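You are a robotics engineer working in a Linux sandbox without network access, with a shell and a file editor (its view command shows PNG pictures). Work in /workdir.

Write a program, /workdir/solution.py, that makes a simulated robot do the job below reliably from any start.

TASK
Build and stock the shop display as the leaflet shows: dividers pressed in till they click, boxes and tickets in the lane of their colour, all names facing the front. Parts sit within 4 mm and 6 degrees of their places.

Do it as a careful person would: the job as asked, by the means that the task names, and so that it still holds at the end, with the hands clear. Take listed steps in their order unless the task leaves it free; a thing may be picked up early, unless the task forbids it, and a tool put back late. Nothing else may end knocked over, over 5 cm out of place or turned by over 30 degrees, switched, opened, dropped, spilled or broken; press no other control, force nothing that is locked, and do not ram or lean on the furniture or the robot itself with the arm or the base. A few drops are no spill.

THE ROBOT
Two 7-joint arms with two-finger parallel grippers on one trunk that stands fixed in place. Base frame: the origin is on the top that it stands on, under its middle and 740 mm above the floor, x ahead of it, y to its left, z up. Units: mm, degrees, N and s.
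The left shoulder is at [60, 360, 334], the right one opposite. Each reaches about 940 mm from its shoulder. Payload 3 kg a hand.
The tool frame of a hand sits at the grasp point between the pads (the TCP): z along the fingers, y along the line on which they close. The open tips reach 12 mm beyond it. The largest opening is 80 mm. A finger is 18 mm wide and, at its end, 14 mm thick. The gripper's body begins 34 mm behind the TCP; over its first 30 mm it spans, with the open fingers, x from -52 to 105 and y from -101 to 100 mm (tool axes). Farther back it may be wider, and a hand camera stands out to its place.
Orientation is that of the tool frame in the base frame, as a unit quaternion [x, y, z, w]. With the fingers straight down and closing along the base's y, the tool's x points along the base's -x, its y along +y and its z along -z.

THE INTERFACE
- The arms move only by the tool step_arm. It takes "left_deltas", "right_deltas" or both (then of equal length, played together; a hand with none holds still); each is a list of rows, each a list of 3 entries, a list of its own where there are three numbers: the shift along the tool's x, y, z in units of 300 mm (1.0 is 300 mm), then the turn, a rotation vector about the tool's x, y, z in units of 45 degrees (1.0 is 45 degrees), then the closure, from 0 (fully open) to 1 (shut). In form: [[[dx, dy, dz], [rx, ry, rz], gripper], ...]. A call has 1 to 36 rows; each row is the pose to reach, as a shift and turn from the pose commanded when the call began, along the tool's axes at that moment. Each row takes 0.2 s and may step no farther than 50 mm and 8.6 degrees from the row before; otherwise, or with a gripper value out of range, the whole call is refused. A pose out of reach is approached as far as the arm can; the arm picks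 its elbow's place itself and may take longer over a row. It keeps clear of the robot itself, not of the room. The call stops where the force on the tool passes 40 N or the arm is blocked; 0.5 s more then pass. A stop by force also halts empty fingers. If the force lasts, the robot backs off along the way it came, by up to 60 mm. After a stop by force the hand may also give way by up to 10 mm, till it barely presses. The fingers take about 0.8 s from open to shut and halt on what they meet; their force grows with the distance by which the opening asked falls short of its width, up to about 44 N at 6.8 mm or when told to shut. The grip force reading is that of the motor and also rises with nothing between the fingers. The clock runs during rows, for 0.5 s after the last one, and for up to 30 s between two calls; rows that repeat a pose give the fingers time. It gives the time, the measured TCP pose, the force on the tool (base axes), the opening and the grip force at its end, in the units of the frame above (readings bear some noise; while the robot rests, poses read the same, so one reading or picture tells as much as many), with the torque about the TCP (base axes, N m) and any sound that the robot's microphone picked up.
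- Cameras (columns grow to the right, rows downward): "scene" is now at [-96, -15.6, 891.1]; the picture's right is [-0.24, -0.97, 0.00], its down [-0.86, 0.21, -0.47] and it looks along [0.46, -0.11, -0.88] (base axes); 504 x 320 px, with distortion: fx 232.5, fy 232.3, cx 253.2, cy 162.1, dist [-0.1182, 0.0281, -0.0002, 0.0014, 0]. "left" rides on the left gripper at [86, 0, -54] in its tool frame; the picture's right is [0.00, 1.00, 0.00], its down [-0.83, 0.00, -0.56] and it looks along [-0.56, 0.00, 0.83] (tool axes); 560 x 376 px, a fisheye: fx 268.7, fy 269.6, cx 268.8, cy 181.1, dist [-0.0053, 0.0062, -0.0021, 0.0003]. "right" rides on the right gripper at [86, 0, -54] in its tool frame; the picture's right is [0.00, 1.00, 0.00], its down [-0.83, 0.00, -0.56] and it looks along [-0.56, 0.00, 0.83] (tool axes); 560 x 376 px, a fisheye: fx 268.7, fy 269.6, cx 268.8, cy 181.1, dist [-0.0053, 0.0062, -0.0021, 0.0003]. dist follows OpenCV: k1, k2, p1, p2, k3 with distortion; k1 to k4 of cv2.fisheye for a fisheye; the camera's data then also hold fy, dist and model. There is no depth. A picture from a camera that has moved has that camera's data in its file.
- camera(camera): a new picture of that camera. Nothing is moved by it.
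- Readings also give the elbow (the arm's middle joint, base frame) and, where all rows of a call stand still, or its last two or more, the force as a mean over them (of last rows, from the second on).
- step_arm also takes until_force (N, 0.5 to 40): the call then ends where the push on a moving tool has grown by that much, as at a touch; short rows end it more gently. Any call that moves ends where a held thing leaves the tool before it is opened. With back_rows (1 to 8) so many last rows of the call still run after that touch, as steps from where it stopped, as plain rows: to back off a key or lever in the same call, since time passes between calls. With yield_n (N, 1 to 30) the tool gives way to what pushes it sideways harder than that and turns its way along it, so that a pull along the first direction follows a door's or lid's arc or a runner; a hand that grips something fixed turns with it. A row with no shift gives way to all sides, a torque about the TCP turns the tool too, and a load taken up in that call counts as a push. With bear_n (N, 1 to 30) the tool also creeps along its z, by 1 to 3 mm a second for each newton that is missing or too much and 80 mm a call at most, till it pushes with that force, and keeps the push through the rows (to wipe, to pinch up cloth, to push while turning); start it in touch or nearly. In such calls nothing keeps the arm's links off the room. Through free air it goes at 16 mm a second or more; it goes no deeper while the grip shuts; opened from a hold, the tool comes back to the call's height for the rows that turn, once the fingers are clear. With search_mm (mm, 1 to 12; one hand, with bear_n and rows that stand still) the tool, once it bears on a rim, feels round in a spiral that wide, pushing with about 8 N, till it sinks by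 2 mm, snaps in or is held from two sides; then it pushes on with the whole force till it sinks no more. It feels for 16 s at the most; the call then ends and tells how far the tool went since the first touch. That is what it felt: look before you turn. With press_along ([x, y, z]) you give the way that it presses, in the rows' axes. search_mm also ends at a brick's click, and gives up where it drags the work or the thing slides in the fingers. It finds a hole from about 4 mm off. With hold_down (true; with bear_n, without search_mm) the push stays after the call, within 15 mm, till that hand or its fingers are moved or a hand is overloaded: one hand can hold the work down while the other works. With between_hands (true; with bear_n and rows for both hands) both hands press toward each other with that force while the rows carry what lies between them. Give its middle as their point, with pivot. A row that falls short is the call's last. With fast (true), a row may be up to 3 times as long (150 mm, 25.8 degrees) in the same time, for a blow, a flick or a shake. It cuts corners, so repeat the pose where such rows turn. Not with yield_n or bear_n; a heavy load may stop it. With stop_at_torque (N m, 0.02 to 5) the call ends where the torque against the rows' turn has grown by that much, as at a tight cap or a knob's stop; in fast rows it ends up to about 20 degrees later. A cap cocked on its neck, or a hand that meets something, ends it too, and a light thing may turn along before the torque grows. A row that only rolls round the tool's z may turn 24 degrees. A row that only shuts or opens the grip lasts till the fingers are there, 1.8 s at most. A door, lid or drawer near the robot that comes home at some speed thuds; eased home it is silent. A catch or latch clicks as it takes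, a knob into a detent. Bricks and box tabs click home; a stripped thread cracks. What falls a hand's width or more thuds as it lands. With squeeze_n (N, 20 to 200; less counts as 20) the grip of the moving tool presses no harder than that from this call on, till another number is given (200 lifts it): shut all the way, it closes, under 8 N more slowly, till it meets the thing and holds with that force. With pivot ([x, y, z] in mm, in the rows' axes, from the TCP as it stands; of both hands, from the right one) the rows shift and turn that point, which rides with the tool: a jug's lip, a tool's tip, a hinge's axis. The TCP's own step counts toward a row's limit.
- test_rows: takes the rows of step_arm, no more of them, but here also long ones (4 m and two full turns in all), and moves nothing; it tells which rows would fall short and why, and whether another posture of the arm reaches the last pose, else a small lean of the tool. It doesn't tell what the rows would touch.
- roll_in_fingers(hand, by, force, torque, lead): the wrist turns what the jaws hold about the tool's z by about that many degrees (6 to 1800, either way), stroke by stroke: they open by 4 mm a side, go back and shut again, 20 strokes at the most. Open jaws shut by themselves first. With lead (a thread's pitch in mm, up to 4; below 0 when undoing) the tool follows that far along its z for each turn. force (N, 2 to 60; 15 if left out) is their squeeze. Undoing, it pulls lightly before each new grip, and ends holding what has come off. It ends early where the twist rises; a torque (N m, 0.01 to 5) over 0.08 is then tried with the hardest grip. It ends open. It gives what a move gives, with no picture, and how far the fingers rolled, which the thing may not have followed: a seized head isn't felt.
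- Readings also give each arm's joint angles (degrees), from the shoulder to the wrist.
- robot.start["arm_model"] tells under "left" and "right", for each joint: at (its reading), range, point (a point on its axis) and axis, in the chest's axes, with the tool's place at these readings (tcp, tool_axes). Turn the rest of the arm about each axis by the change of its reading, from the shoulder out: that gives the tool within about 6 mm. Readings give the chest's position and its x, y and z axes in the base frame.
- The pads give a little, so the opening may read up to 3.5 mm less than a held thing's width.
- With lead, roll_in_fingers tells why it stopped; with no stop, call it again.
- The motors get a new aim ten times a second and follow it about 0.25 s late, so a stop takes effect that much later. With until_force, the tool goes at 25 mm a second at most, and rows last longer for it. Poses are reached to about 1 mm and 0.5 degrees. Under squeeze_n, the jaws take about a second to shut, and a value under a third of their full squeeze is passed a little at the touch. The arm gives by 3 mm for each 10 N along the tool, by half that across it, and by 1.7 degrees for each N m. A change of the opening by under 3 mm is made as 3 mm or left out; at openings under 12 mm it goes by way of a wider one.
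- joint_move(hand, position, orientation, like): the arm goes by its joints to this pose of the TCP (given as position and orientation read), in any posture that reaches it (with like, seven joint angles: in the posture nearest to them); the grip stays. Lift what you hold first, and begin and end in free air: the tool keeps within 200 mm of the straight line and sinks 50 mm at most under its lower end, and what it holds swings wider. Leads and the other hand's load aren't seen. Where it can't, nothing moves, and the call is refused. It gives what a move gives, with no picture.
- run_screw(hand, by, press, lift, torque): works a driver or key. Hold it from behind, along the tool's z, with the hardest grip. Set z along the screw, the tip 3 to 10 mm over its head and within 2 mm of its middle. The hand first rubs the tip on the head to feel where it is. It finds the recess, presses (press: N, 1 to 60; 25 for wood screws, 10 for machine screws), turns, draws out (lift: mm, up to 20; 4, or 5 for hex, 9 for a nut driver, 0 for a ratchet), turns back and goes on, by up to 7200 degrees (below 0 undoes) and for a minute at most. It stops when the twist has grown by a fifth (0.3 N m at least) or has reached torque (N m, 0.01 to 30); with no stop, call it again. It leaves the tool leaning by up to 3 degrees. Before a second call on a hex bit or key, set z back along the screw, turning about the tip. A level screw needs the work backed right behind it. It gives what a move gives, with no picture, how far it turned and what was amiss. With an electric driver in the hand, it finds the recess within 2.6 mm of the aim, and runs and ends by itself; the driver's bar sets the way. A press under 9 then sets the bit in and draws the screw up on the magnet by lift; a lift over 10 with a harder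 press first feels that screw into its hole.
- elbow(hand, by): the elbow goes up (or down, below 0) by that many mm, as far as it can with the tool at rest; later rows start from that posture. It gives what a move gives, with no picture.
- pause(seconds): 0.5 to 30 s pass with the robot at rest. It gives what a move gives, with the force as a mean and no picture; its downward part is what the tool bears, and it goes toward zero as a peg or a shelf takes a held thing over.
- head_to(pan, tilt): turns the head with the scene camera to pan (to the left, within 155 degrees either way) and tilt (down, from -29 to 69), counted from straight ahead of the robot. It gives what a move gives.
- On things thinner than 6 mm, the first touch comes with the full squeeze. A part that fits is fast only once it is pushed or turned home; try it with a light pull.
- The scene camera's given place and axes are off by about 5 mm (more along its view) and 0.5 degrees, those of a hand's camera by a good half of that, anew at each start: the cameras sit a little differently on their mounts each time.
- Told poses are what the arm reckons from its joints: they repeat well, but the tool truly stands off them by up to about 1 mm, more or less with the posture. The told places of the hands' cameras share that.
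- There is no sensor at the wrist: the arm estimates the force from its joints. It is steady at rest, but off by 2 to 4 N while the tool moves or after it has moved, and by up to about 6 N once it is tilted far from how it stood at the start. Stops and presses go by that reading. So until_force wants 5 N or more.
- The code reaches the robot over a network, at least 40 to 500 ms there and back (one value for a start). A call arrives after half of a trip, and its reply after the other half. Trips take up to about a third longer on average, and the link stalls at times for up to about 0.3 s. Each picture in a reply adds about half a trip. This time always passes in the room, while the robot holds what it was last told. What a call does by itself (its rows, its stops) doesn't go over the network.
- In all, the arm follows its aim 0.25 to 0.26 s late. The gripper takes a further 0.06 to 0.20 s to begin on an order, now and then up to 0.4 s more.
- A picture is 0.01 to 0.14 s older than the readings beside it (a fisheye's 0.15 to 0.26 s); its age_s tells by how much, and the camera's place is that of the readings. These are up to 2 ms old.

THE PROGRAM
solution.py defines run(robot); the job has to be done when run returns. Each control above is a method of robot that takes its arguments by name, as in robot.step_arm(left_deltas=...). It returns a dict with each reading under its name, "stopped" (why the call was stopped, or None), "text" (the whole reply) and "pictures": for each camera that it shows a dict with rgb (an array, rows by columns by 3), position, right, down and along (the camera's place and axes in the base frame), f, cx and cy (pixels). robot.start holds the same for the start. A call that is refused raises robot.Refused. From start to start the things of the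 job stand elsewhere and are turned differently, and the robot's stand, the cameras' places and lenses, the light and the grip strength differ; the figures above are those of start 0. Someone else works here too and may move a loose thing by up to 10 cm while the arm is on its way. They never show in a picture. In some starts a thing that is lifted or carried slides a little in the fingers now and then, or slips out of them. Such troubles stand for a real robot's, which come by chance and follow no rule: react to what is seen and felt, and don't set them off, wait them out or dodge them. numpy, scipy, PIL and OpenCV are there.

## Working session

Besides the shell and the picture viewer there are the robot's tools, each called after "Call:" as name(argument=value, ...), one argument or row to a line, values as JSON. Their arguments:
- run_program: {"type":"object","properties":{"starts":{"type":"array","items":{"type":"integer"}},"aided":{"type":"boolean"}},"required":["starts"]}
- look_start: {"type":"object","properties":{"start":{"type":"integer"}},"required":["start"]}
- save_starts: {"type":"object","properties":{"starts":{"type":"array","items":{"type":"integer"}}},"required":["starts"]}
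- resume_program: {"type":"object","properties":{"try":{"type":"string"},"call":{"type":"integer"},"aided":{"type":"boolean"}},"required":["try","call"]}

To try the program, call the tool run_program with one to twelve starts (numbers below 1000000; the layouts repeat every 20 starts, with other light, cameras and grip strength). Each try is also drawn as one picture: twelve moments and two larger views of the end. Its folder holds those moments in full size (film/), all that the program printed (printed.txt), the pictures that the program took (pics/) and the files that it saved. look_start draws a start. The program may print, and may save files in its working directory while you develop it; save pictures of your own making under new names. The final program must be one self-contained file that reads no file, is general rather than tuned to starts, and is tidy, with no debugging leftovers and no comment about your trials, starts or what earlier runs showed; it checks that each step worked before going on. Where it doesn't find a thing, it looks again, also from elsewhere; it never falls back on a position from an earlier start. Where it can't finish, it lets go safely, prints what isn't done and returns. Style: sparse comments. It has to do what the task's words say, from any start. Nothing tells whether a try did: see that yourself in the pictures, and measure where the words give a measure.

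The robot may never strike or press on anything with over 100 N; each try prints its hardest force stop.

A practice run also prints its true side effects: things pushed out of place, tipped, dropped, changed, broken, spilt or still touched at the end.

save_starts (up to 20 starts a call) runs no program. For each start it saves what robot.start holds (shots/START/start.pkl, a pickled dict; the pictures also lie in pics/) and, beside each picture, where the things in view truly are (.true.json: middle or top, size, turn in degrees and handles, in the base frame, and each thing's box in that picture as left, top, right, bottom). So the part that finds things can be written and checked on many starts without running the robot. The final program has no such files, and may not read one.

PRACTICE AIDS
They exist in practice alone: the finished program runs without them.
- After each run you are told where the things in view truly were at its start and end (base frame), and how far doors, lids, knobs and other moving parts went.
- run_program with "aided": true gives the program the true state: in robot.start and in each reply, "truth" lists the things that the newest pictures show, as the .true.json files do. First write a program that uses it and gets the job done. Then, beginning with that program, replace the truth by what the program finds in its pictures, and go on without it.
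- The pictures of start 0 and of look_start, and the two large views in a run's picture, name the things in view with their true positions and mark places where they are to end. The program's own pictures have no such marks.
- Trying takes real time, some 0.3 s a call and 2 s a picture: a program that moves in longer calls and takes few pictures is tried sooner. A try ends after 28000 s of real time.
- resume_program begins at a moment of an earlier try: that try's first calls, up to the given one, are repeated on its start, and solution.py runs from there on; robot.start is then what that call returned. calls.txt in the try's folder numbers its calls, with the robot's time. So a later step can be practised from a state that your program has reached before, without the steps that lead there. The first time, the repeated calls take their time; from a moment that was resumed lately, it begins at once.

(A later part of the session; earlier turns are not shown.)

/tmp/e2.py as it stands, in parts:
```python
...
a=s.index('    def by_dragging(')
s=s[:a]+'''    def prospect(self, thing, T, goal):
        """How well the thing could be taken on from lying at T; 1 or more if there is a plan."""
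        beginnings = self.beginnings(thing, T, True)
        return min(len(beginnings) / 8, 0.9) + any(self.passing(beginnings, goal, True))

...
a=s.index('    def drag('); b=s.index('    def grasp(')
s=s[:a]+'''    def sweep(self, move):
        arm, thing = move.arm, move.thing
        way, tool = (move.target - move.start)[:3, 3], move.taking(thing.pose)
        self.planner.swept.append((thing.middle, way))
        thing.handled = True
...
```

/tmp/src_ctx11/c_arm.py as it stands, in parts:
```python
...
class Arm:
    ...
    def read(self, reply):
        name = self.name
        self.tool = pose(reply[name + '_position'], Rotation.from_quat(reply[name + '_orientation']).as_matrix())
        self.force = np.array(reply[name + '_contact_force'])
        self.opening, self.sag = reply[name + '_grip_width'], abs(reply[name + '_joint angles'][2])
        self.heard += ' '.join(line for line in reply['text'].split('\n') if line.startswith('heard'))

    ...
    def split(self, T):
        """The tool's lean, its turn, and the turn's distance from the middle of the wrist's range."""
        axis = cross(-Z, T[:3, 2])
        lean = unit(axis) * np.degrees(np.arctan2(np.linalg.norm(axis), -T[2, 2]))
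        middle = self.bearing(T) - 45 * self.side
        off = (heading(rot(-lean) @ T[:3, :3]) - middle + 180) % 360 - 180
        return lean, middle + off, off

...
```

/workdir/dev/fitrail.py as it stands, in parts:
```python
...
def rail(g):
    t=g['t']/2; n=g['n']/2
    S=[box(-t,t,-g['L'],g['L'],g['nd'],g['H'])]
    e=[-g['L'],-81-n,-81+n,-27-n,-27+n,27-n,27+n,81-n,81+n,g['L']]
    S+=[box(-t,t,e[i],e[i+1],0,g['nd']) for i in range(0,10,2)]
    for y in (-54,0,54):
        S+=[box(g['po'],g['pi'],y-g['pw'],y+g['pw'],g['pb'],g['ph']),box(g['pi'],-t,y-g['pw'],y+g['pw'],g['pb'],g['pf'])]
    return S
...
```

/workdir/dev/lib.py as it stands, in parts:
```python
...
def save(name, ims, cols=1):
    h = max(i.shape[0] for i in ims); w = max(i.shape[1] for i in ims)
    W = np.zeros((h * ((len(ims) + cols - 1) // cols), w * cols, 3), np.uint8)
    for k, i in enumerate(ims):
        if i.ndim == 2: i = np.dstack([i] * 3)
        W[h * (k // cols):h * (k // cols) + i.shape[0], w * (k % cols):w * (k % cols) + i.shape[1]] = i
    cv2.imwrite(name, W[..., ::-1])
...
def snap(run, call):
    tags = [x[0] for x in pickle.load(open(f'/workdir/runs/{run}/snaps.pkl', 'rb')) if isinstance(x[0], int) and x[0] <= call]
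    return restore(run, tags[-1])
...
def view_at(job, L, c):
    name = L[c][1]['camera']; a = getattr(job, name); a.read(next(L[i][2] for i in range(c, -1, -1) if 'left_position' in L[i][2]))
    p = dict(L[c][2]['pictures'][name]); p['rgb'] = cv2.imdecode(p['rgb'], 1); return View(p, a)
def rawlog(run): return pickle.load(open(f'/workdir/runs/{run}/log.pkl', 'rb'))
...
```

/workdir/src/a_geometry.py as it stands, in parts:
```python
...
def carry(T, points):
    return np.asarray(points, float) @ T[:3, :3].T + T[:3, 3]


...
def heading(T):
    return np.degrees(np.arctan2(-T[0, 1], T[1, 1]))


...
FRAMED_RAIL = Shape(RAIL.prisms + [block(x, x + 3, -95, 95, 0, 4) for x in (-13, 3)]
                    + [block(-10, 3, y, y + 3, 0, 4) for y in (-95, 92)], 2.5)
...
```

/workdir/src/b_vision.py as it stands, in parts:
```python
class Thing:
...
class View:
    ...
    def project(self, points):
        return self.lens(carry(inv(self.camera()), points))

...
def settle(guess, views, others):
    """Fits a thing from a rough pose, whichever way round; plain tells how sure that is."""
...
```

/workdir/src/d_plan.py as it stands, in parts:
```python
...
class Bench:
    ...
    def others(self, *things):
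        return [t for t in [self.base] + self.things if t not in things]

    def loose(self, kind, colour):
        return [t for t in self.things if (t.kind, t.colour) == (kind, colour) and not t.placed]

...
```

```bash
cd /workdir; ls runs/041_start197 runs/041_start197/pics | head -40; cat dev/see.py; cat dev/lib.py; head -5 runs/041_start197/notes.txt
```

```text
runs/041_start197:
calls.txt
film
film.png
log.pkl
notes.txt
pics
printed.txt
snaps.pkl
solution.py

runs/041_start197/pics:
000_left.json
000_left.png
000_right.json
000_right.png
000_scene.json
000_scene.png
006_scene.json
006_scene.png
011_left.json
011_left.png
015_left.json
015_left.png
019_left.json
019_left.png
026_left.json
026_left.png
030_left.json
030_left.png
035_left.json
035_left.png
039_left.json
039_left.png
050_right.json
050_right.png
054_right.json
054_right.png
058_right.json
058_right.png
import sys; sys.path.insert(0,'/workdir/dev')
from plansim import *
def see(run,call,kind,colour=None,n=3,sc=2,pad=30):
    job=snap(run,call); b=job.bench; L=loadlog(f'/workdir/runs/{run}')
    arms,V=views_of(L[:call+1])
    for a,j in zip(arms.values(),job.arms): a.mount_error=j.mount_error; a.wood=j.wood
    views=sorted(V['left']+V['right'],key=lambda v:v.call)[-n:]
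    ts=b.loose(kind,colour or kind)
    for t in ts: print(run,str(t),t.middle.round(1),'z-axis',t.pose[:3,2],'x-axis',t.pose[:3,0],'h',np.round(t.heights,1),round(t.quality,2),round(t.plain,2))
    print('  truth',[(x['centre'],x['yaw'],x['tilt']) for x in L[views[-1].call][2].get('truth',[]) if kind in x['name'] and (colour or kind) in x['name']])
    return job,ts,views,[overlay(v,[(t.shape,t.pose) for t in ts],sc,pad=pad) for v in views]
import glob, pickle, sys, time
import numpy as np, cv2
for _f in sorted(glob.glob('/workdir/src/[a-y]_*.py')):
    exec(compile(open(_f).read(), _f, 'exec'), globals())
np.set_printoptions(precision=2, suppress=True, linewidth=160)
def loadlog(d):
    L = pickle.load(open(d + '/log.pkl', 'rb'))
    for n, k, r in L[1:]:
        for p in r['pictures'].values(): p['rgb'] = cv2.imdecode(p['rgb'], 1)
    return L
class FakeRobot:
    Refused = RuntimeError
    def __init__(s, L): s.start = L[0][2]
def views_of(L, arms=None):
    arms = arms or {n: Arm(FakeRobot(L), n) for n in ('left', 'right')}
    out = {'left': [], 'right': [], 'scene': []}
    for i, (n, k, r) in enumerate(L[1:], 1):
        if 'left_position' in r:
            for a in arms.values(): a.read(r)
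        if n == 'camera':
            c = k['camera']; v = View(r['pictures'][c], arms.get(c)); v.call = i; out[c].append(v)
    return arms, out
KIND = {'rail': 'rail', 'panel': 'panel', 'box': 'box', 'ticket': 'ticket', 'divider': 'divider'}
def truths(r):
    out = []
    for t in r['truth']:
        k = t['name'].split()[-1]
        if k not in KIND: continue
        S = dict(rail=RAIL, panel=PANEL, box=BOX, ticket=TICKET, divider=DIVIDER)[k]
        R = rot(Z * (t['yaw'] + 90))
        out.append((k, t['name'].split()[0] if k in ('box', 'ticket') else k, S, pose(np.array(t['centre']) - R @ S.middle, R), t))
    return out
def true_base(r):
    t = [t for t in r['truth'] if t['name'] == 'teal price ticket'][0]['centre']
    return pose((t[0] + 100, t[1] - 260, 9.))
def save(name, ims, cols=1):
    h = max(i.shape[0] for i in ims); w = max(i.shape[1] for i in ims)
    W = np.zeros((h * ((len(ims) + cols - 1) // cols), w * cols, 3), np.uint8)
    for k, i in enumerate(ims):
        if i.ndim == 2: i = np.dstack([i] * 3)
        W[h * (k // cols):h * (k // cols) + i.shape[0], w * (k % cols):w * (k % cols) + i.shape[1]] = i
    cv2.imwrite(name, W[..., ::-1])
def overlay(v, items, sc=3, gamma=1., pad=15, crop=True):
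    im = cv2.resize((255 * (v.rgb / 255.) ** gamma).astype(np.uint8), None, fx=sc, fy=sc, interpolation=cv2.INTER_CUBIC)
    Q = []
    for S, T in items:
        eye = carry(inv(T), v.camera()[:3, 3]); k = ~S.hides(eye, S.at)
        q = np.round((v.project(carry(T, S.at[k])) + .5) * sc - .5).astype(int)
        q = q[(q[:, 0] >= 0) & (q[:, 1] >= 0) & (q[:, 0] < im.shape[1]) & (q[:, 1] < im.shape[0])]
        im[q[:, 1], q[:, 0]] = (255, 255, 0); Q.append(q)
    Q = np.concatenate(Q)
    if crop and len(Q):
        lo = np.maximum(Q.min(0) - pad * sc, 0); hi = Q.max(0) + pad * sc; im = im[lo[1]:hi[1], lo[0]:hi[0]]
    return np.ascontiguousarray(im[::-1, ::-1] if v.arm else im)
SURVEYS = sorted(glob.glob('/workdir/runs/008_*') + glob.glob('/workdir/runs/009_*'))
def note(*a): print(*a)
def truth(t): return ''
def restore(run, k):
    src = open('/workdir/src/zz_dev.py').read(); a = src.index('def _restore'); g = dict(globals(), _pickle=pickle)
    exec(src[a:src.index('_install, _ready')], g)
    L = [pickle.load(open(f'/workdir/runs/{run}/log.pkl', 'rb'))[0]]
    if 'arm_model' not in L[0][2]: L = [(0, 0, pickle.load(open('/workdir/shots/0/start.pkl', 'rb')))]
    job = Job(FakeRobot(L)); g['_restore'](job, [x for x in pickle.load(open(f'/workdir/runs/{run}/snaps.pkl', 'rb')) if x[0] == k][0][2])
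    return job
from types import SimpleNamespace
def cases(who, runs=None):
    for f in sorted(glob.glob('/workdir/dev/data/*.pkl')):
        run = f.split('/')[-1][:-4]
        if runs and not any(r in run for r in runs): continue
        L = pickle.load(open(f'/workdir/runs/{run}/log.pkl', 'rb'))
        for c in pickle.load(open(f, 'rb')):
            if c['who'] != who: continue
            mk = lambda t: Thing(t[0], t[1], t[2], FRAMED_RAIL if t[3] else None)
            def view(call, st):
                p = dict(L[call][2]['pictures'][st['name']]); p['rgb'] = cv2.imdecode(p['rgb'], 1); return View(p, SimpleNamespace(**st))
            th = mk(c['thing']); tr = [x for x in L[c['views'][-1][0]][2].get('truth', []) if x['name'].endswith(th.kind)]
            tr = min(tr, key=lambda x: np.linalg.norm(th.middle - x['centre'])) if tr else None
            yield SimpleNamespace(run=run, call=c['call'], thing=th, others=[mk(o) for o in c['others']], hold=c['hold'], truth=tr,
                                  get=lambda c=c, view=view: [view(*v) for v in c['views']])
STEPS = [s for st in STAGES for s in st]
def snap(run, call):
    tags = [x[0] for x in pickle.load(open(f'/workdir/runs/{run}/snaps.pkl', 'rb')) if isinstance(x[0], int) and x[0] <= call]
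    return restore(run, tags[-1])
def blockers(b, shape, T, without=()):
    out = []
    for t in b.fixed + b.furniture + b.holders + b.others(*without):
        d = min(t.distance(carry(T, shape.at)).min(), shape.distance(carry(inv(T) @ t.pose, t.shape.at)).min())
        if d < 3: out.append(f'{t}:{d:.0f}')
    z = carry(T, shape.at)[:, 2].min()
    return out + [f'table:{z:.0f}'] * bool(z < 2)
def why(job, t, only=lambda g: True):
    for n, g in enumerate(GRIPS[t.kind]):
        tool = t.pose @ g.pose
        if abs(tool[2, 1]) < .75 and tool[2, 2] < -.25 and only(g):
            print(n, g.pose[:3, 3].round(), 'w', g.width, 'lean', round(angle(tool[:3, 2], -Z)), ''.join(a.name[0] for a in job.arms if a.reaches(tool)), blockers(job.bench, hand(g.width + 10), tool, [t]))
def view_at(job, L, c):
    name = L[c][1]['camera']; a = getattr(job, name); a.read(next(L[i][2] for i in range(c, -1, -1) if 'left_position' in L[i][2]))
    p = dict(L[c][2]['pictures'][name]); p['rgb'] = cv2.imdecode(p['rgb'], 1); return View(p, a)
def rawlog(run): return pickle.load(open(f'/workdir/runs/{run}/log.pkl', 'rb'))
_restore0 = restore
def restore(run, k):
    job = _restore0(run, k)
    for t in job.bench.things: t.plain = max(t.plain, 0.0)
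    return job
[15] calibrate left [353.31   9.96   8.68] 0.8244975239748537 [-0.58 -0.85  2.02]
[31] stock [('teal box', array([339., 351.,  44.]), 5, 0.83, 0.48), ('teal box', array([438., 179.,  45.]), -11, 0.8, 0.35), ('orange box', array([440., 350.,  45.]), 0, 0.91, 0.5), ('orange box', array([338., 266.,  45.]), 69, 0.74, 0.82), ('purple box', array([439., 264.,  45.]), 13, 0.91, 0.48), ('purple box', array([338., 181.,  45.]), -8, 0.8, 0.51), ('teal ticket', array([253., 273.,  28.]), -1, 0.53, 0.66), ('orange ticket', array([253., 193.,  28.]), -1, 0.51, 0.86), ('purple ticket', array([254., 351.,  28.]), -1, 0.56, 0.88)]
[45] calibrate right [351.72  10.35   8.49] 0.7823272344062613 [-1.13 -3.37  1.78]
[58] stock [('panel', array([ 460., -260.,   85.]), 0, 0.7, 0.45), ('divider', array([ 282., -343.,   43.]), 0, 0.79, 0.9), ('divider', array([ 282., -287.,   43.]), 0, 0.78, 0.87), ('divider', array([ 282., -231.,   43.]), 0, 0.75, 0.94), ('divider', array([ 282., -174.,   42.]), -1, 0.66, 0.71), ('rail', array([ 370., -273.,   25.]), -179, 0.65, 0.38)]
[58] STEP ('divider', 'divider', (0, 81.0, 9)) 1
```

```bash
cd /workdir; grep -h "stock" runs/0[34]*/notes.txt | grep -o "('rail'[^)]*), [-0-9]*, [0-9.]*, [-0-9.]*)" | sort | uniq | awk '{print}' | tail -70; grep -h "front rail" runs/0[34]*/notes.txt | tail -30
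```

```text
('rail', array([ 324., -368.,   26.]), -167, 0.88, 0.42)
('rail', array([ 324., -369.,   26.]), -167, 0.83, 0.45)
('rail', array([ 324., -369.,   26.]), -167, 0.88, 0.39)
('rail', array([ 325., -369.,   26.]), -167, 0.7, 0.57)
('rail', array([ 326., -368.,   26.]), -167, 0.68, 0.5)
('rail', array([ 326., -369.,   25.]), -167, 0.64, 1.1)
('rail', array([ 327., -371.,   26.]), -167, 0.73, 0.54)
('rail', array([ 337., -265.,   26.]), -83, 0.63, 0.47)
('rail', array([ 337., -267.,   26.]), -83, 0.72, 0.14)
('rail', array([ 337., -268.,   26.]), -83, 0.7, 0.46)
('rail', array([ 339., -260.,   25.]), 0, 0.77, 0.45)
('rail', array([ 339., -260.,   25.]), 0, 0.85, 0.49)
('rail', array([ 339., -260.,   26.]), 0, 0.86, 0.52)
('rail', array([ 339., -360.,   26.]), 0, 0.9, 0.47)
('rail', array([ 339., -410.,   25.]), 0, 0.85, 0.56)
('rail', array([ 339., -411.,   25.]), 0, 0.78, 0.62)
('rail', array([ 340., -360.,   26.]), 0, 0.84, 0.57)
('rail', array([ 340., -410.,   26.]), 0, 0.89, 0.49)
('rail', array([ 341., -409.,   26.]), 0, 0.81, 0.47)
('rail', array([ 366., -275.,   26.]), 1, 0.67, 0.42)
('rail', array([ 366., -290.,   24.]), -5, 0.71, 0.21)
('rail', array([ 368., -290.,   26.]), -5, 0.78, 0.17)
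('rail', array([ 369., -273.,   25.]), -180, 0.65, 0.38)
('rail', array([ 369., -284.,   26.]), -180, 0.65, 0.38)
('rail', array([ 370., -273.,   25.]), -179, 0.65, 0.38)
('rail', array([ 370., -294.,   26.]), -180, 0.65, 0.38)
('rail', array([ 370., -306.,   26.]), -180, 0.65, 0.38)
('rail', array([ 375., -270.,   26.]), -176, 0.76, 0.51)
('rail', array([ 375., -270.,   27.]), -176, 0.85, 0.34)
('rail', array([ 375., -271.,   26.]), -176, 0.79, 0.45)
('rail', array([ 375., -271.,   26.]), -176, 0.84, 0.44)
('rail', array([ 376., -250.,   25.]), 8, 0.83, 0.79)
('rail', array([ 376., -250.,   27.]), 8, 0.75, 0.38)
('rail', array([ 380., -312.,   28.]), 174, 0.82, 0.85)
('rail', array([ 388., -361.,   26.]), 0, 0.77, 0.4)
('rail', array([ 389., -260.,   26.]), 0, 0.73, 0.49)
('rail', array([ 389., -260.,   26.]), 0, 0.83, 0.57)
('rail', array([ 389., -260.,   26.]), 0, 0.87, 0.52)
('rail', array([ 389., -261.,   26.]), 0, 0.78, 0.63)
('rail', array([ 389., -261.,   26.]), 0, 0.87, 0.59)
('rail', array([ 389., -359.,   26.]), 0, 0.82, 0.45)
('rail', array([ 389., -361.,   26.]), 0, 0.85, 0.62)
('rail', array([ 390., -359.,   27.]), 0, 0.8, 0.5)
('rail', array([ 390., -360.,   26.]), 0, 0.76, 0.42)
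('rail', array([ 390., -360.,   26.]), 0, 0.77, 0.43)
('rail', array([ 390., -410.,   26.]), 0, 0.89, 0.52)
('rail', array([ 391., -261.,   25.]), 0, 0.74, 0.64)
('rail', array([ 391., -261.,   26.]), 0, 0.74, 0.61)
('rail', array([ 391., -411.,   26.]), 0, 0.8, 0.55)
('rail', array([ 400., -145.,   27.]), -177, 0.83, 0.34)
('rail', array([ 400., -147.,   26.]), -177, 0.85, 0.41)
('rail', array([ 401., -146.,   27.]), -177, 0.76, 0.39)
('rail', array([ 401., -268.,   19.]), -10, 0.68, 0.38)
('rail', array([ 433., -260.,   25.]), -6, 0.77, 0.47)
('rail', array([ 434., -259.,   26.]), -6, 0.7, 0.41)
('rail', array([ 434., -262.,   25.]), -6, 0.78, 0.85)
('rail', array([ 435., -258.,   25.]), -6, 0.76, 0.59)
('rail', array([ 435., -260.,   25.]), -6, 0.76, 0.59)
('rail', array([ 454., -135.,   47.]), -91, 0.63, 1.0)
('rail', array([ 459., -135.,   47.]), -91, 0.64, 0.11)
('rail', array([ 498., -134.,    5.]), 9, 0.83, 0.71)
('rail', array([249., -40.,  35.]), -5, 0.71, 1.0)
('rail', array([256., -37.,  24.]), 175, 0.7, 0.56)
('rail', array([278.,  11.,  28.]), -1, 0.8, 0.06)
('rail', array([283.,   7.,  26.]), 180, 0.8, 0.51)
('rail', array([302.,  11.,  45.]), 0, 0.8, 0.06)
('rail', array([456., -75.,  26.]), -168, 0.69, 0.51)
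('rail', array([456., -76.,  26.]), -168, 0.64, 0.46)
('rail', array([466., -71.,  10.]), 14, 0.81, 0.46)
('rail', array([467., -71.,  10.]), 14, 0.76, 0.42)
[326] front rail 0.10608482661044238 0.4693361001902999 [-0.01 -0.26 -0.17] <err [-0.2  1.1  0.5] yaw -1 tilt 20>
[153] front rail 0.21157412134472642 0.07839264972774485 [  5.25  -0.33 179.89] <err [ 4.6 -1.9 -0.3] yaw 180 tilt 0>
[301] front rail 0.0 0.27644478252459037 [ 0.9  -0.15  0.17] <err [-0.6 -0.3 -0.5] yaw 0 tilt 0>
[1395] front rail 0.0 0.3387251795166264 [-0.04 -0.43  0.04] <err [-0.2 -0.4 -0. ] yaw -0 tilt 0>
[176] front rail 0.0 0.27403894243814275 [ 0.1  -0.8   0.13] <err [-0.2  0.1  0.1] yaw 0 tilt 0>
[179] front rail 0.0 0.3070662246043018 [ 0.7  -0.07 -0.33] <err [-0.5  1.2  0.2] yaw -0 tilt 0>
[246] front rail 0.0 0.2204276227169124 [ 0.02 -0.76 -0.12] <err [ 0.3  0.2 -0.8] yaw -0 tilt 0>
[182] front rail 0.0 0.10874393219399137 [-0.03 -0.88 -0.02] <err [-0.4  0.4 -1.1] yaw -0 tilt 0>
[201] front rail 0.4440857139185924 0.1292196141658022 0.6768496070770263 [-0.54 -0.07  0.27] <err [ 0.3  0.5 -0.3] yaw 0 tilt 0>
[193] front rail 0.5442850697358133 0.36583619744709883 0.6859808379980101 [-0.22 -0.55  0.63] <err [1.1 0.4 1.3] yaw -0 tilt 0>
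[197] front rail 0.41707672946468066 0.3969063641867082 0.6102646737663769 [-0.18 -0.36 -0.17] <err [ 0.  -0.4  0.1] yaw -0 tilt 0>
[179] front rail 0.3883801424795795 0.24467360123208115 0.6627906088421377 [ 0.71 -0.12  0.4 ] <err [1.  0.6 0.6] yaw 0 tilt 0>
[183] front rail 0.46801955428647946 0.027776047030591555 0.7369743412801779 [-0.03 -1.14 -0.11] <err [ 0.3 -0.1 -0.1] yaw 0 tilt 0>
[150] front rail 0.16798450246197982 0.23972453059115884 0.7036000902941462 [-0.05  0.8   0.02] <err [ 0.4  0.3 -0.1] yaw 0 tilt 0>
[347] front rail 1.0982253463096734 0.18927209257145772 0.6236672552885525 [ 0.08 -1.12 -0.24] <err [ 1.3 -0.6 -1.4] yaw -0 tilt 0>
[202] front rail 0.5683303530048758 0.039625966395554824 0.6503399082984844 [  -2.39    0.02 -179.95] <err [ 6.8 -0.5 -0.4] yaw 180 tilt 0>
[202] front rail 0.8461914820870045 0.3221546475607493 0.6528152852788152 [ 0.08 -2.02  0.48] <err [ 0.8  0.4 -0. ] yaw 1 tilt 0>
[184] front rail 0.46579158968710643 0.03254011294265813 0.6365931978894253 [  -7.4    -0.45 -179.54] <err [ 4.7 -0.5 -0.2] yaw -180 tilt 0>
[221] front rail 0.5875174953572376 0.11617701429179654 0.6561153443502179 [0.21 1.58 0.16] <err [ 1.1  0.8 -0.7] yaw -0 tilt 0>
[304] front rail 0.5875174953572376 0.22900806719158662 0.6555467683685167 [ 0.02 -0.85 -0.02] <err [ 0.3  0.  -0.7] yaw -0 tilt 0>
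[180] front rail 0.7902552967649858 0.09330161371458096 0.6319348309776669 [   0.06   -7.58 -179.58] <err [-0.9  5.  -1.2] yaw -180 tilt 0>
[154] front rail 0.14355433882613525 0.13005773910284044 0.6342115557164887 [-1.42 -0.08 -0.05] <err [-0.8 -0.  -0.5] yaw 0 tilt 0>
[204] front rail 0.4645454548891293 0.09236461912012206 0.6518856749012852 [0.4  0.05 0.04] <err [-0.3 -0.1 -0.5] yaw -0 tilt 0>
[234] front rail 0.4645454548891293 0.5331524096034947 0.6562888392534495 [-0.03  0.27  0.14] <err [-0.7 -0.3 -0.2] yaw 0 tilt 0>
[291] front rail 0.3768298541725147 0.07384511366078707 0.6329571018696887 [ -0.88  -0.25 180.  ] <err [-0.8  0.9 -0.4] yaw -1 tilt 0>
[420] front rail 0.3768298541725147 0.04885284540747182 0.623888439235505 [   3.65   -0.04 -179.84] <err [-0.6  1.2 -0.5] yaw -1 tilt 0>
[547] front rail 0.3768298541725147 0.0675153489940767 0.5679507941997977 [ -2.41   0.14 179.88] <err [-0.7  1.  -0.6] yaw 0 tilt 0>
[678] front rail 0.3768298541725147 0.009708689014034546 0.6252601210664972 [ -2.4    0.04 179.8 ] <err [-0.2  0.6 -0.5] yaw -0 tilt 0>
[897] front rail 0.06225831963532164 0.017280000445302094 0.5614236679843888 [ -2.33   1.7  179.77] <err [-2.5 -0.5 -0.8] yaw -0 tilt 7>
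[1033] front rail 0.06225831963532164 0.5081504521316618 0.7184854144732475 [   0.4    -0.6  -179.51] <err [-0.5  0.5 -0.2] yaw -0 tilt 0>
```

```bash
cd /workdir; cat > /tmp/v.py <<'E'
import sys; sys.path.insert(0,'/workdir/dev')
from lib import *
run='041_start197'; L=rawlog(run); job=snap(run,150)
calls=[i for i,l in enumerate(L) if l[0]=='camera' and l[1]['camera']=='right' and (45<i<60 or 160<i<170 or 275<i<295)]
print(calls)
ims=[]
for c in calls:
    v=view_at(job,L,c)
    tr=[x for x in L[c][2].get('truth',[]) if 'rail' in x['name']]
    print(c,tr and (tr[0]['centre'],tr[0]['yaw']))
    t=job.bench.loose('rail','rail')[0]
    uv=v.project(carry(t.pose,t.shape.corners)); lo=np.maximum(uv.min(0)-20,0).astype(int); hi=(uv.max(0)+20).astype(int)
    im=v.rgb[lo[1]:hi[1],lo[0]:hi[0]]
    if im.size: ims.append(cv2.resize(im,None,fx=2,fy=2,interpolation=cv2.INTER_CUBIC)[:500,:700])
save('/tmp/o.png',ims,3)
E
python /tmp/v.py
```

```text
[49, 52, 55, 58, 165, 281, 285, 291]
49 ([364.0, -274.0, 26.0], -89.0)
52 ([364.0, -274.0, 26.0], -89.0)
55 ([364.0, -274.0, 26.0], -89.0)
58 ([364.0, -274.0, 26.0], -89.0)
165 ([364.0, -274.0, 26.0], -89.0)
281 ([363.0, -285.0, 26.0], -89.0)
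285 ([363.0, -285.0, 26.0], -89.0)
291 ([363.0, -285.0, 26.0], -89.0)
```

View /tmp/o.png

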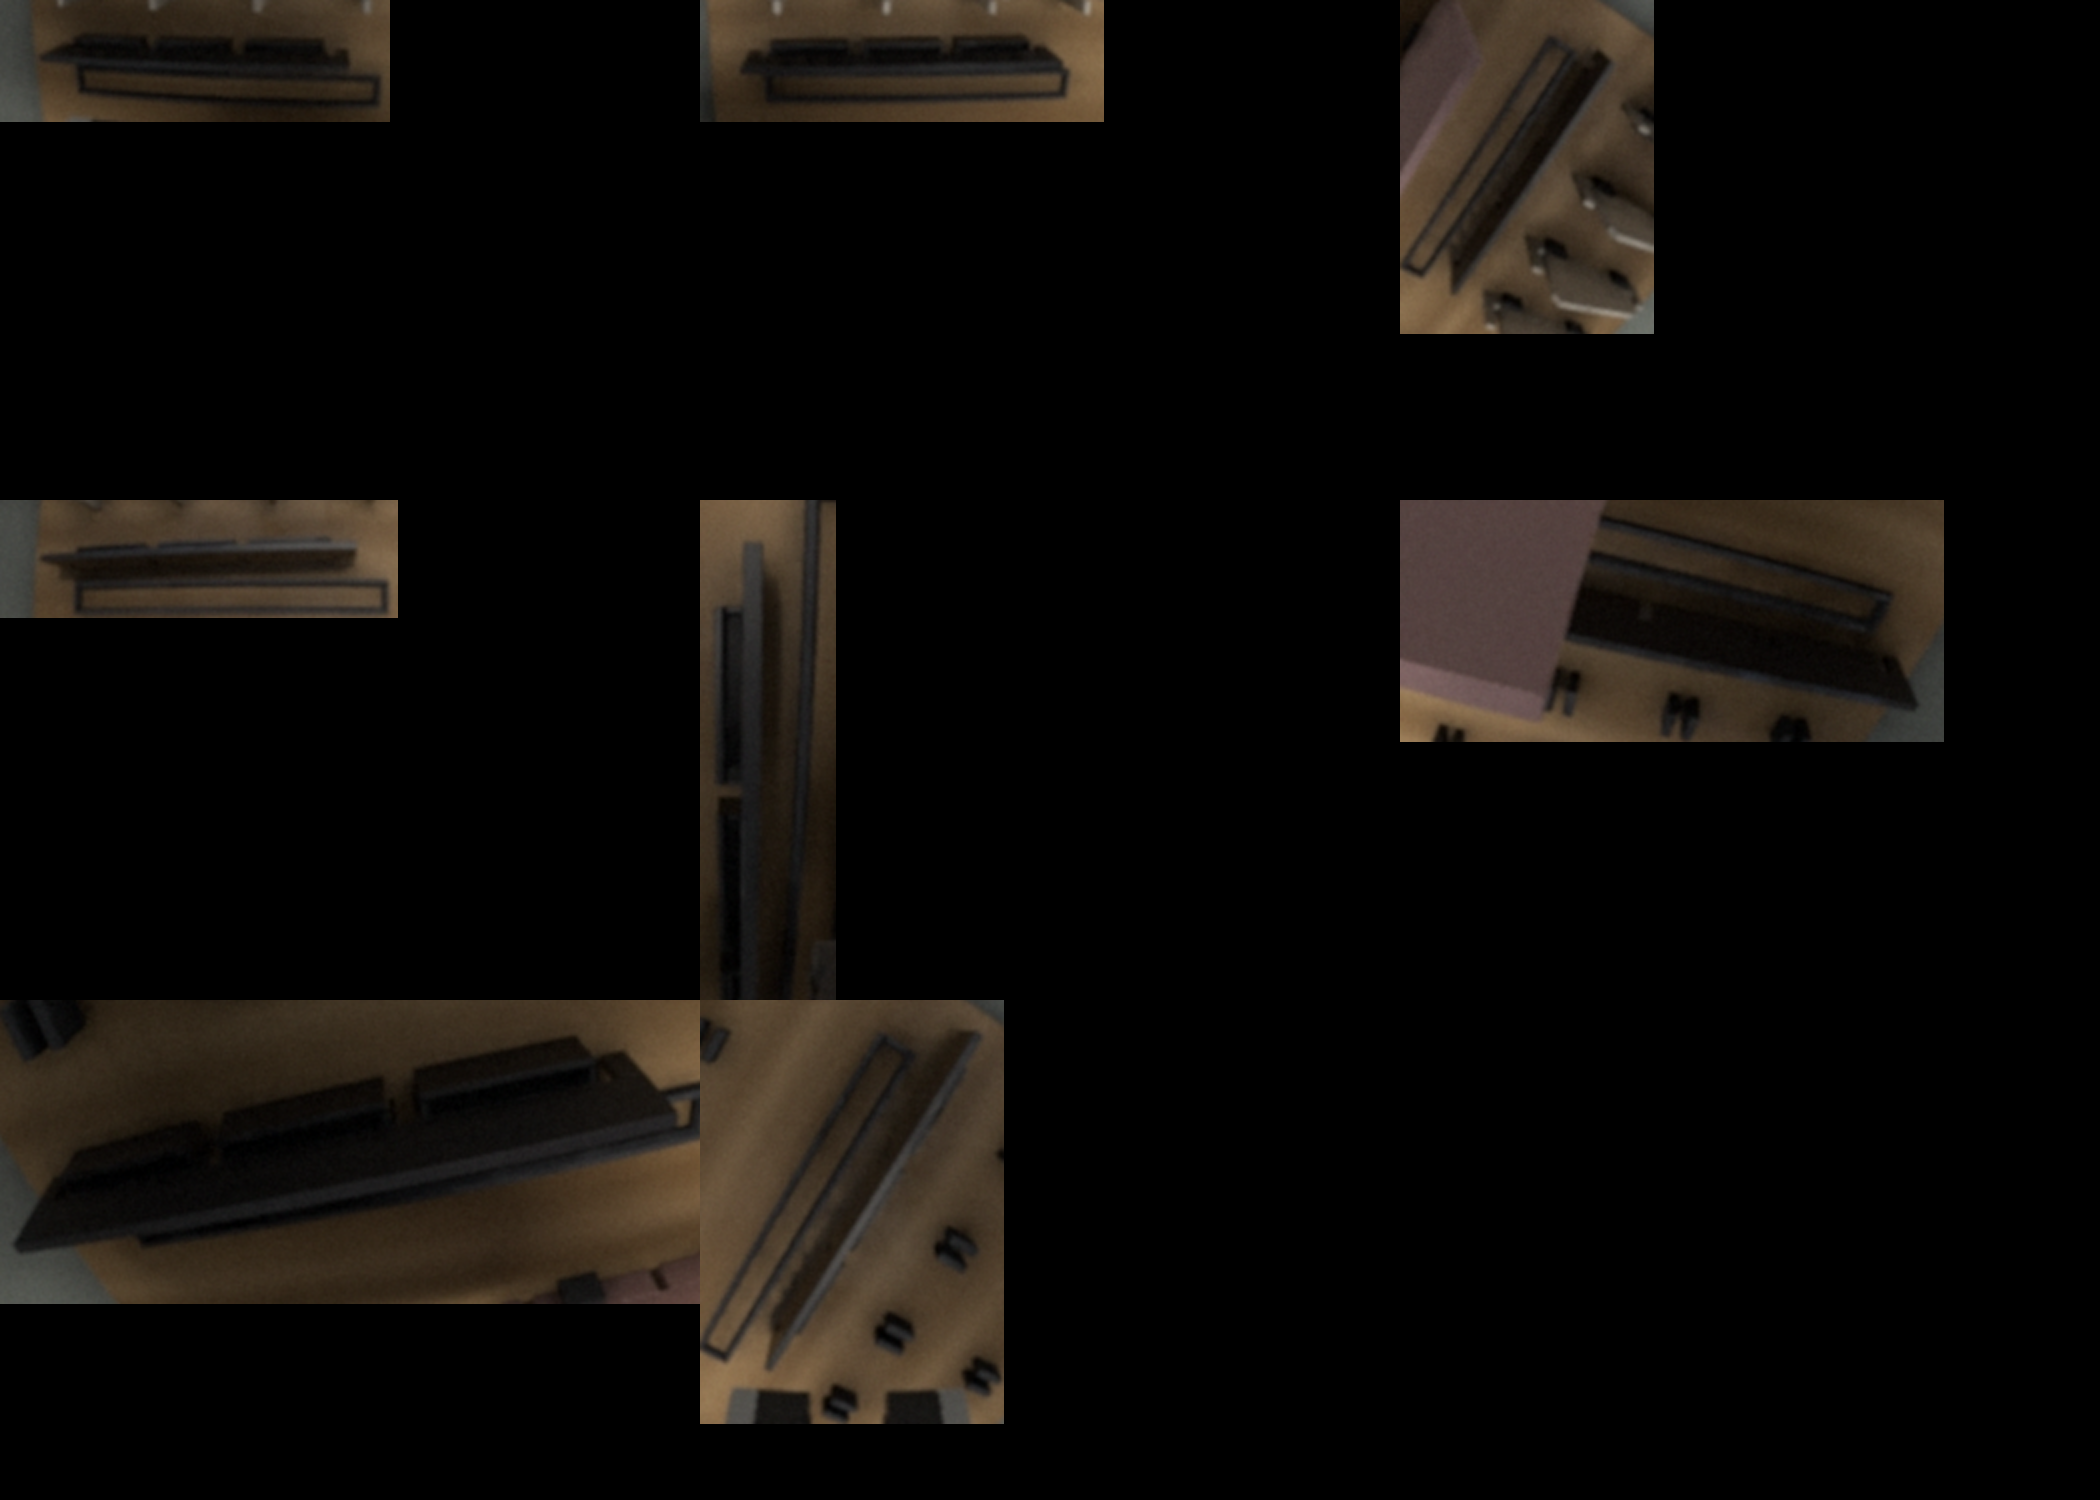

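```bash
cd /workdir; cat > dev/raildata.py <<'E'
import sys,re,os; sys.path.insert(0,'/workdir/dev')
from lib import *
out=[]
for d in sorted(glob.glob('/workdir/runs/0[234]*')):
    run=d.split('/')[-1]
    if not all(os.path.exists(f'{d}/{f}') for f in ('notes.txt','snaps.pkl','log.pkl')): continue
    notes=open(d+'/notes.txt').read().split('\n')
    marks=[(int(m[1]),m[2]) for l in notes if (m:=re.match(r'\[(\d+)\] (pick|front) rail',l))]
    if not marks or not any('calibrate' in l for l in notes): continue
    L=rawlog(run)
    st=[int(m[1]) for l in notes if (m:=re.match(r'\[(\d+)\] stock .*\'rail\'',l))]
    for c,what in [(s,'survey') for s in st[:1]]+marks[:4]:
        try: job=snap(run,c)
        except Exception as e: print(run,c,'nosnap',repr(e)[:50]); continue
        cams=[i for i in range(c+1) if L[i][0]=='camera'][-dict(pick=1,front=3,survey=4)[what]:]
        tr=[x for x in L[cams[-1]][2].get('truth',[]) if 'rail' in x['name']]
        ts=job.bench.loose('rail','rail')
        if not tr or not ts: continue
        vs=[]
        for k in cams:
            name=L[k][1]['camera']; a=getattr(job,name); a.read(next(L[i][2] for i in range(k,-1,-1) if 'left_position' in L[i][2]))
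            vs.append((dict(L[k][2]['pictures'][name]),dict(name=name,tool=a.tool,opening=a.opening,mount_error=a.mount_error,wood=a.wood)))
        t=ts[0]
        out.append(dict(run=run,call=c,what=what,views=vs,truth=tr[0],pose=t.pose,framed=t.shape is FRAMED_RAIL,others=[(o.kind,o.pose,o.colour) for o in job.bench.others(t)]))
pickle.dump(out,open('/workdir/dev/rail.pkl','wb')); print(len(out),Counter(o['what'] for o in out))
E
time python dev/raildata.py 2>&1 | tail
```

```text
162 Counter({'pick': 85, 'survey': 51, 'front': 26})
real	0m43.943s
user	0m39.664s
sys	0m3.747s
```

```bash
cd /workdir; cat > dev/railtest.py <<'E'
import sys; sys.path.insert(0,'/workdir/dev')
from lib import *
D=pickle.load(open('/workdir/dev/rail.pkl','rb'))
def load(d):
    vs=[]
    for p,st in d['views']:
        p=dict(p); p['rgb']=cv2.imdecode(p['rgb'],1); vs.append(View(p,SimpleNamespace(**st)))
    return vs,[Thing(k,T,c) for k,T,c in d['others']]
def off(t,d): return (heading(t.pose)-d['truth']['yaw']-90+180)%360-180
if __name__=='__main__':
  for d in D:
    if d['what']!=sys.argv[1] or d['truth']['tilt']>3: continue
    t=Thing('rail',d['pose'])
    if np.linalg.norm(t.middle-d['truth']['centre'])>15: continue
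    vs,others=load(d)
    s=settle(t,vs,others)
    print(d['run'],d['call'],np.round(d['truth']['centre']),'off',round(off(s,d)),'plain',round(s.plain,2),'q',round(s.quality,2),'ev',round(s.evidence),s.shape is FRAMED_RAIL)
E
(python dev/railtest.py pick > /tmp/rp.txt &  python dev/railtest.py survey > /tmp/rs.txt; wait); sort -k1,1 /tmp/rp.txt | awk '{print}' | head -90
```

```text
024_start31 138 [ 337. -266.   26.] off 0 plain 0.76 q 0.72 ev 101 False
024_start31 153 [ 337. -266.   26.] off 0 plain 0.73 q 0.83 ev 79 False
024_start31 155 [ 337. -266.   26.] off 1 plain 0.23 q 0.5 ev 103 False
027_start41 212 [ 324. -368.   26.] off 0 plain 1.06 q 0.82 ev 177 False
027_start43 173 [ 399. -146.   26.] off -1 plain 0.8 q 0.73 ev 80 False
027_start43 189 [ 276. -214.   26.] off 0 plain 0.69 q 0.9 ev 195 False
027_start46 203 [ 390. -360.   26.] off 0 plain 0.39 q 0.76 ev 211 True
027_start48 202 [ 390. -260.   26.] off 0 plain 0.39 q 0.77 ev 249 True
027_start56 188 [ 367. -290.   26.] off 0 plain 0.59 q 0.9 ev 154 False
030_start60 170 [ 374. -271.   26.] off 0 plain 1.44 q 0.81 ev 137 False
030_start61 157 [ 324. -368.   26.] off 0 plain 0.67 q 0.5 ev 128 False
030_start61 172 [ 278. -196.   29.] off 0 plain 0.55 q 0.62 ev 106 False
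030_start63 147 [ 399. -146.   26.] off 0 plain 0.83 q 0.67 ev 69 False
030_start63 166 [ 278. -215.   26.] off 0 plain 1.42 q 0.72 ev 75 False
030_start64 152 [ 434. -260.   26.] off -180 plain 0.11 q 0.78 ev 123 False
030_start64 172 [ 328. -136.   26.] off 0 plain 1.04 q 0.9 ev 145 False
030_start65 159 [ 376. -248.   26.] off -180 plain 0.12 q 0.77 ev 88 False
030_start65 175 [ 276. -194.   26.] off 0 plain 0.87 q 0.87 ev 200 False
030_start66 155 [ 390. -360.   26.] off 0 plain 0.59 q 0.87 ev 301 True
030_start68 149 [ 390. -260.   26.] off 180 plain 0.01 q 0.72 ev 217 False
030_start69 144 [ 390. -260.   26.] off 0 plain 0.53 q 0.76 ev 219 True
033_start71 147 [ 337. -267.   26.] off 0 plain 0.54 q 0.62 ev 86 False
033_start71 173 [ 325. -346.   29.] off -1 plain 0.71 q 0.5 ev 99 False
033_start76 172 [ 367. -290.   26.] off 0 plain 0.07 q 0.75 ev 103 False
033_start76 244 [256. -37.  26.] off 0 plain 0.43 q 0.61 ev 57 False
033_start76 277 [256. -37.  26.] off 0 plain 0.31 q 0.74 ev 72 False
033_start80 1367 [ 375. -270.   26.] off 0 plain 0.5 q 0.67 ev 96 False
033_start80 1403 [ 225. -131.   26.] off 0 plain 0.63 q 0.87 ev 179 False
033_start80 1516 [ 225. -134.   26.] off -1 plain 0.51 q 0.73 ev 155 False
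033_start81 151 [ 324. -368.   26.] off 0 plain 0.76 q 0.77 ev 112 False
033_start81 186 [199.  39.  26.] off 1 plain 0.72 q 0.71 ev 151 False
033_start83 153 [ 399. -146.   26.] off 0 plain 0.5 q 0.66 ev 58 False
033_start83 189 [ 276. -214.   26.] off -1 plain 1.01 q 0.87 ev 120 False
033_start84 222 [ 434. -260.   26.] off 0 plain 0.71 q 0.86 ev 117 False
033_start84 251 [249. -51.  26.] off 0 plain 0.56 q 0.92 ev 204 False
033_start87 160 [ 340. -410.   26.] off 0 plain 0.12 q 0.81 ev 229 True
033_start87 187 [ 375. -381.   26.] off -1 plain 0.72 q 0.57 ev 204 True
034_start100 175 [ 374. -271.   26.] off 0 plain 0.91 q 0.63 ev 89 False
034_start100 211 [ 277. -185.   26.] off 180 plain 0.07 q 0.74 ev 100 False
034_start101 166 [ 324. -368.   26.] off 0 plain 0.81 q 0.73 ev 108 False
034_start101 204 [ 225. -203.   26.] off 0 plain 0.69 q 0.58 ev 228 True
034_start102 207 [ 279. -157.   26.] off 0 plain 1.42 q 0.85 ev 118 False
034_start103 153 [ 399. -146.   26.] off -1 plain 0.5 q 0.79 ev 107 False
034_start103 189 [ 279. -213.   26.] off 0 plain 0.71 q 0.77 ev 115 False
034_start107 160 [ 340. -410.   26.] off 1 plain 0.11 q 0.81 ev 210 True
034_start107 188 [ 377. -381.   26.] off 0 plain 0.9 q 0.64 ev 241 True
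034_start116 168 [ 367. -290.   26.] off 0 plain 0.85 q 0.83 ev 150 False
035_start121 320 [ 324. -368.   26.] off 0 plain 0.54 q 0.58 ev 121 False
035_start121 357 [200.  39.  26.] off 0 plain 0.97 q 0.86 ev 192 False
035_start126 204 [ 390. -360.   26.] off 0 plain 0.48 q 0.72 ev 242 True
035_start130 204 [ 340. -260.   26.] off 0 plain 0.31 q 0.75 ev 235 True
035_start135 187 [ 390. -410.   26.] off 0 plain 0.65 q 0.82 ev 279 True
036_start141 176 [ 325. -368.   26.] off 0 plain 0.58 q 0.66 ev 144 False
036_start141 212 [200.  38.  26.] off 0 plain 0.94 q 0.77 ev 153 False
036_start146 160 [ 390. -360.   26.] off 0 plain 0.64 q 0.78 ev 275 True
036_start152 150 [ 390. -260.   26.] off 0 plain 0.51 q 0.86 ev 270 True
036_start153 164 [ 390. -360.   26.] off 0 plain 0.59 q 0.73 ev 227 True
036_start157 159 [ 364. -274.   26.] off 0 plain 0.81 q 0.84 ev 195 False
036_start158 181 [ 379. -312.   26.] off 0 plain 1.0 q 0.8 ev 98 False
036_start158 208 [ 382. -311.   26.] off 1 plain 0.36 q 0.59 ev 86 False
036_start159 163 [ 340. -360.   26.] off 0 plain 0.66 q 0.87 ev 351 True
036_start159 189 [ 375. -330.   26.] off 0 plain 0.77 q 0.66 ev 248 True
040_start184 188 [ 434. -260.   26.] off 0 plain 0.9 q 0.6 ev 66 False
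040_start184 280 [ 434. -261.   26.] off 0 plain 0.68 q 0.92 ev 103 False
040_start185 152 [ 376. -249.   26.] off 0 plain 0.64 q 0.54 ev 54 False
040_start185 190 [ 277. -195.   26.] off -1 plain 1.14 q 0.65 ev 56 False
040_start188 155 [ 390. -260.   26.] off 0 plain 0.51 q 0.77 ev 263 True
040_start190 162 [ 340. -260.   26.] off 0 plain 0.38 q 0.7 ev 216 True
040_start191 177 [ 337. -267.   26.] off 0 plain 1.09 q 0.91 ev 99 False
040_start191 212 [ 337. -268.   26.] off 1 plain 0.39 q 0.57 ev 19 False
040_start194 158 [ 390. -360.   26.] off 0 plain 0.63 q 0.78 ev 205 True
041_start181 154 [ 324. -368.   26.] off 0 plain 0.61 q 0.74 ev 87 False
041_start181 176 [200.  38.  26.] off 0 plain 0.83 q 0.43 ev 192 True
041_start182 268 [ 278. -157.   26.] off 0 plain 1.09 q 0.91 ev 147 False
041_start187 190 [ 340. -410.   26.] off 0 plain 0.2 q 0.73 ev 212 True
041_start187 206 [ 375. -380.   26.] off 0 plain 0.22 q 0.9 ev 173 False
041_start195 158 [ 390. -410.   26.] off 0 plain 0.15 q 0.81 ev 225 False
041_start197 165 [ 364. -274.   26.] off 0 plain 0.89 q 0.46 ev 112 True
041_start197 297 [ 363. -285.   26.] off -1 plain 0.46 q 0.42 ev 107 True
041_start210 185 [ 340. -260.   26.] off 0 plain 0.19 q 0.71 ev 212 True
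```

```bash
cd /workdir; awk '{print $1,$(NF-7),$(NF-5),$(NF-3),$NF}' /tmp/rs.txt | sort -k3,3n | head -20; python dev/railtest.py front | awk '{print $1,$2,$(NF-7),$(NF-5),$(NF-3),$NF}' | sort -k4,4n
```

```text
041_start197 0 0.03 0.66 False
034_start116 0 0.15 0.81 False
033_start71 0 0.18 0.73 False
040_start191 0 0.18 0.76 False
027_start56 0 0.19 0.77 False
033_start76 0 0.19 0.74 False
036_start157 0 0.19 0.7 False
024_start31 0 0.2 0.85 False
033_start83 0 0.36 0.89 False
036_start159 0 0.37 0.9 True
035_start126 0 0.39 0.86 True
027_start41 0 0.4 0.9 False
033_start81 0 0.4 0.9 False
041_start187 0 0.42 0.89 True
030_start66 0 0.43 0.88 True
033_start87 0 0.44 0.84 True
035_start135 0 0.44 0.86 True
041_start181 0 0.44 0.83 False
041_start195 0 0.44 0.89 True
027_start48 0 0.45 0.89 True
036_start159 184 -180 0.03 0.64 True
036_start141 202 180 0.04 0.65 False
033_start87 182 0 0.05 0.7 False
041_start197 420 -1 0.05 0.62 False
034_start107 183 0 0.06 0.74 False
041_start197 291 -1 0.07 0.63 False
040_start185 180 -180 0.09 0.63 False
040_start191 204 0 0.09 0.65 False
027_start56 172 0 0.11 0.68 False
034_start100 201 0 0.12 0.68 False
040_start184 221 0 0.12 0.66 False
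040_start191 154 0 0.13 0.63 False
035_start121 347 0 0.14 0.63 False
034_start102 197 0 0.18 0.69 False
033_start76 153 0 0.19 0.66 False
033_start84 246 0 0.22 0.69 False
034_start103 179 0 0.22 0.66 False
040_start184 304 0 0.23 0.66 False
033_start81 176 0 0.26 0.69 False
034_start116 150 0 0.26 0.71 False
033_start80 1395 0 0.28 0.66 False
033_start83 179 0 0.31 0.69 False
036_start158 202 1 0.32 0.65 False
034_start101 193 0 0.39 0.72 False
024_start31 133 0 0.58 0.71 False
033_start71 167 -1 0.6 0.73 False
```

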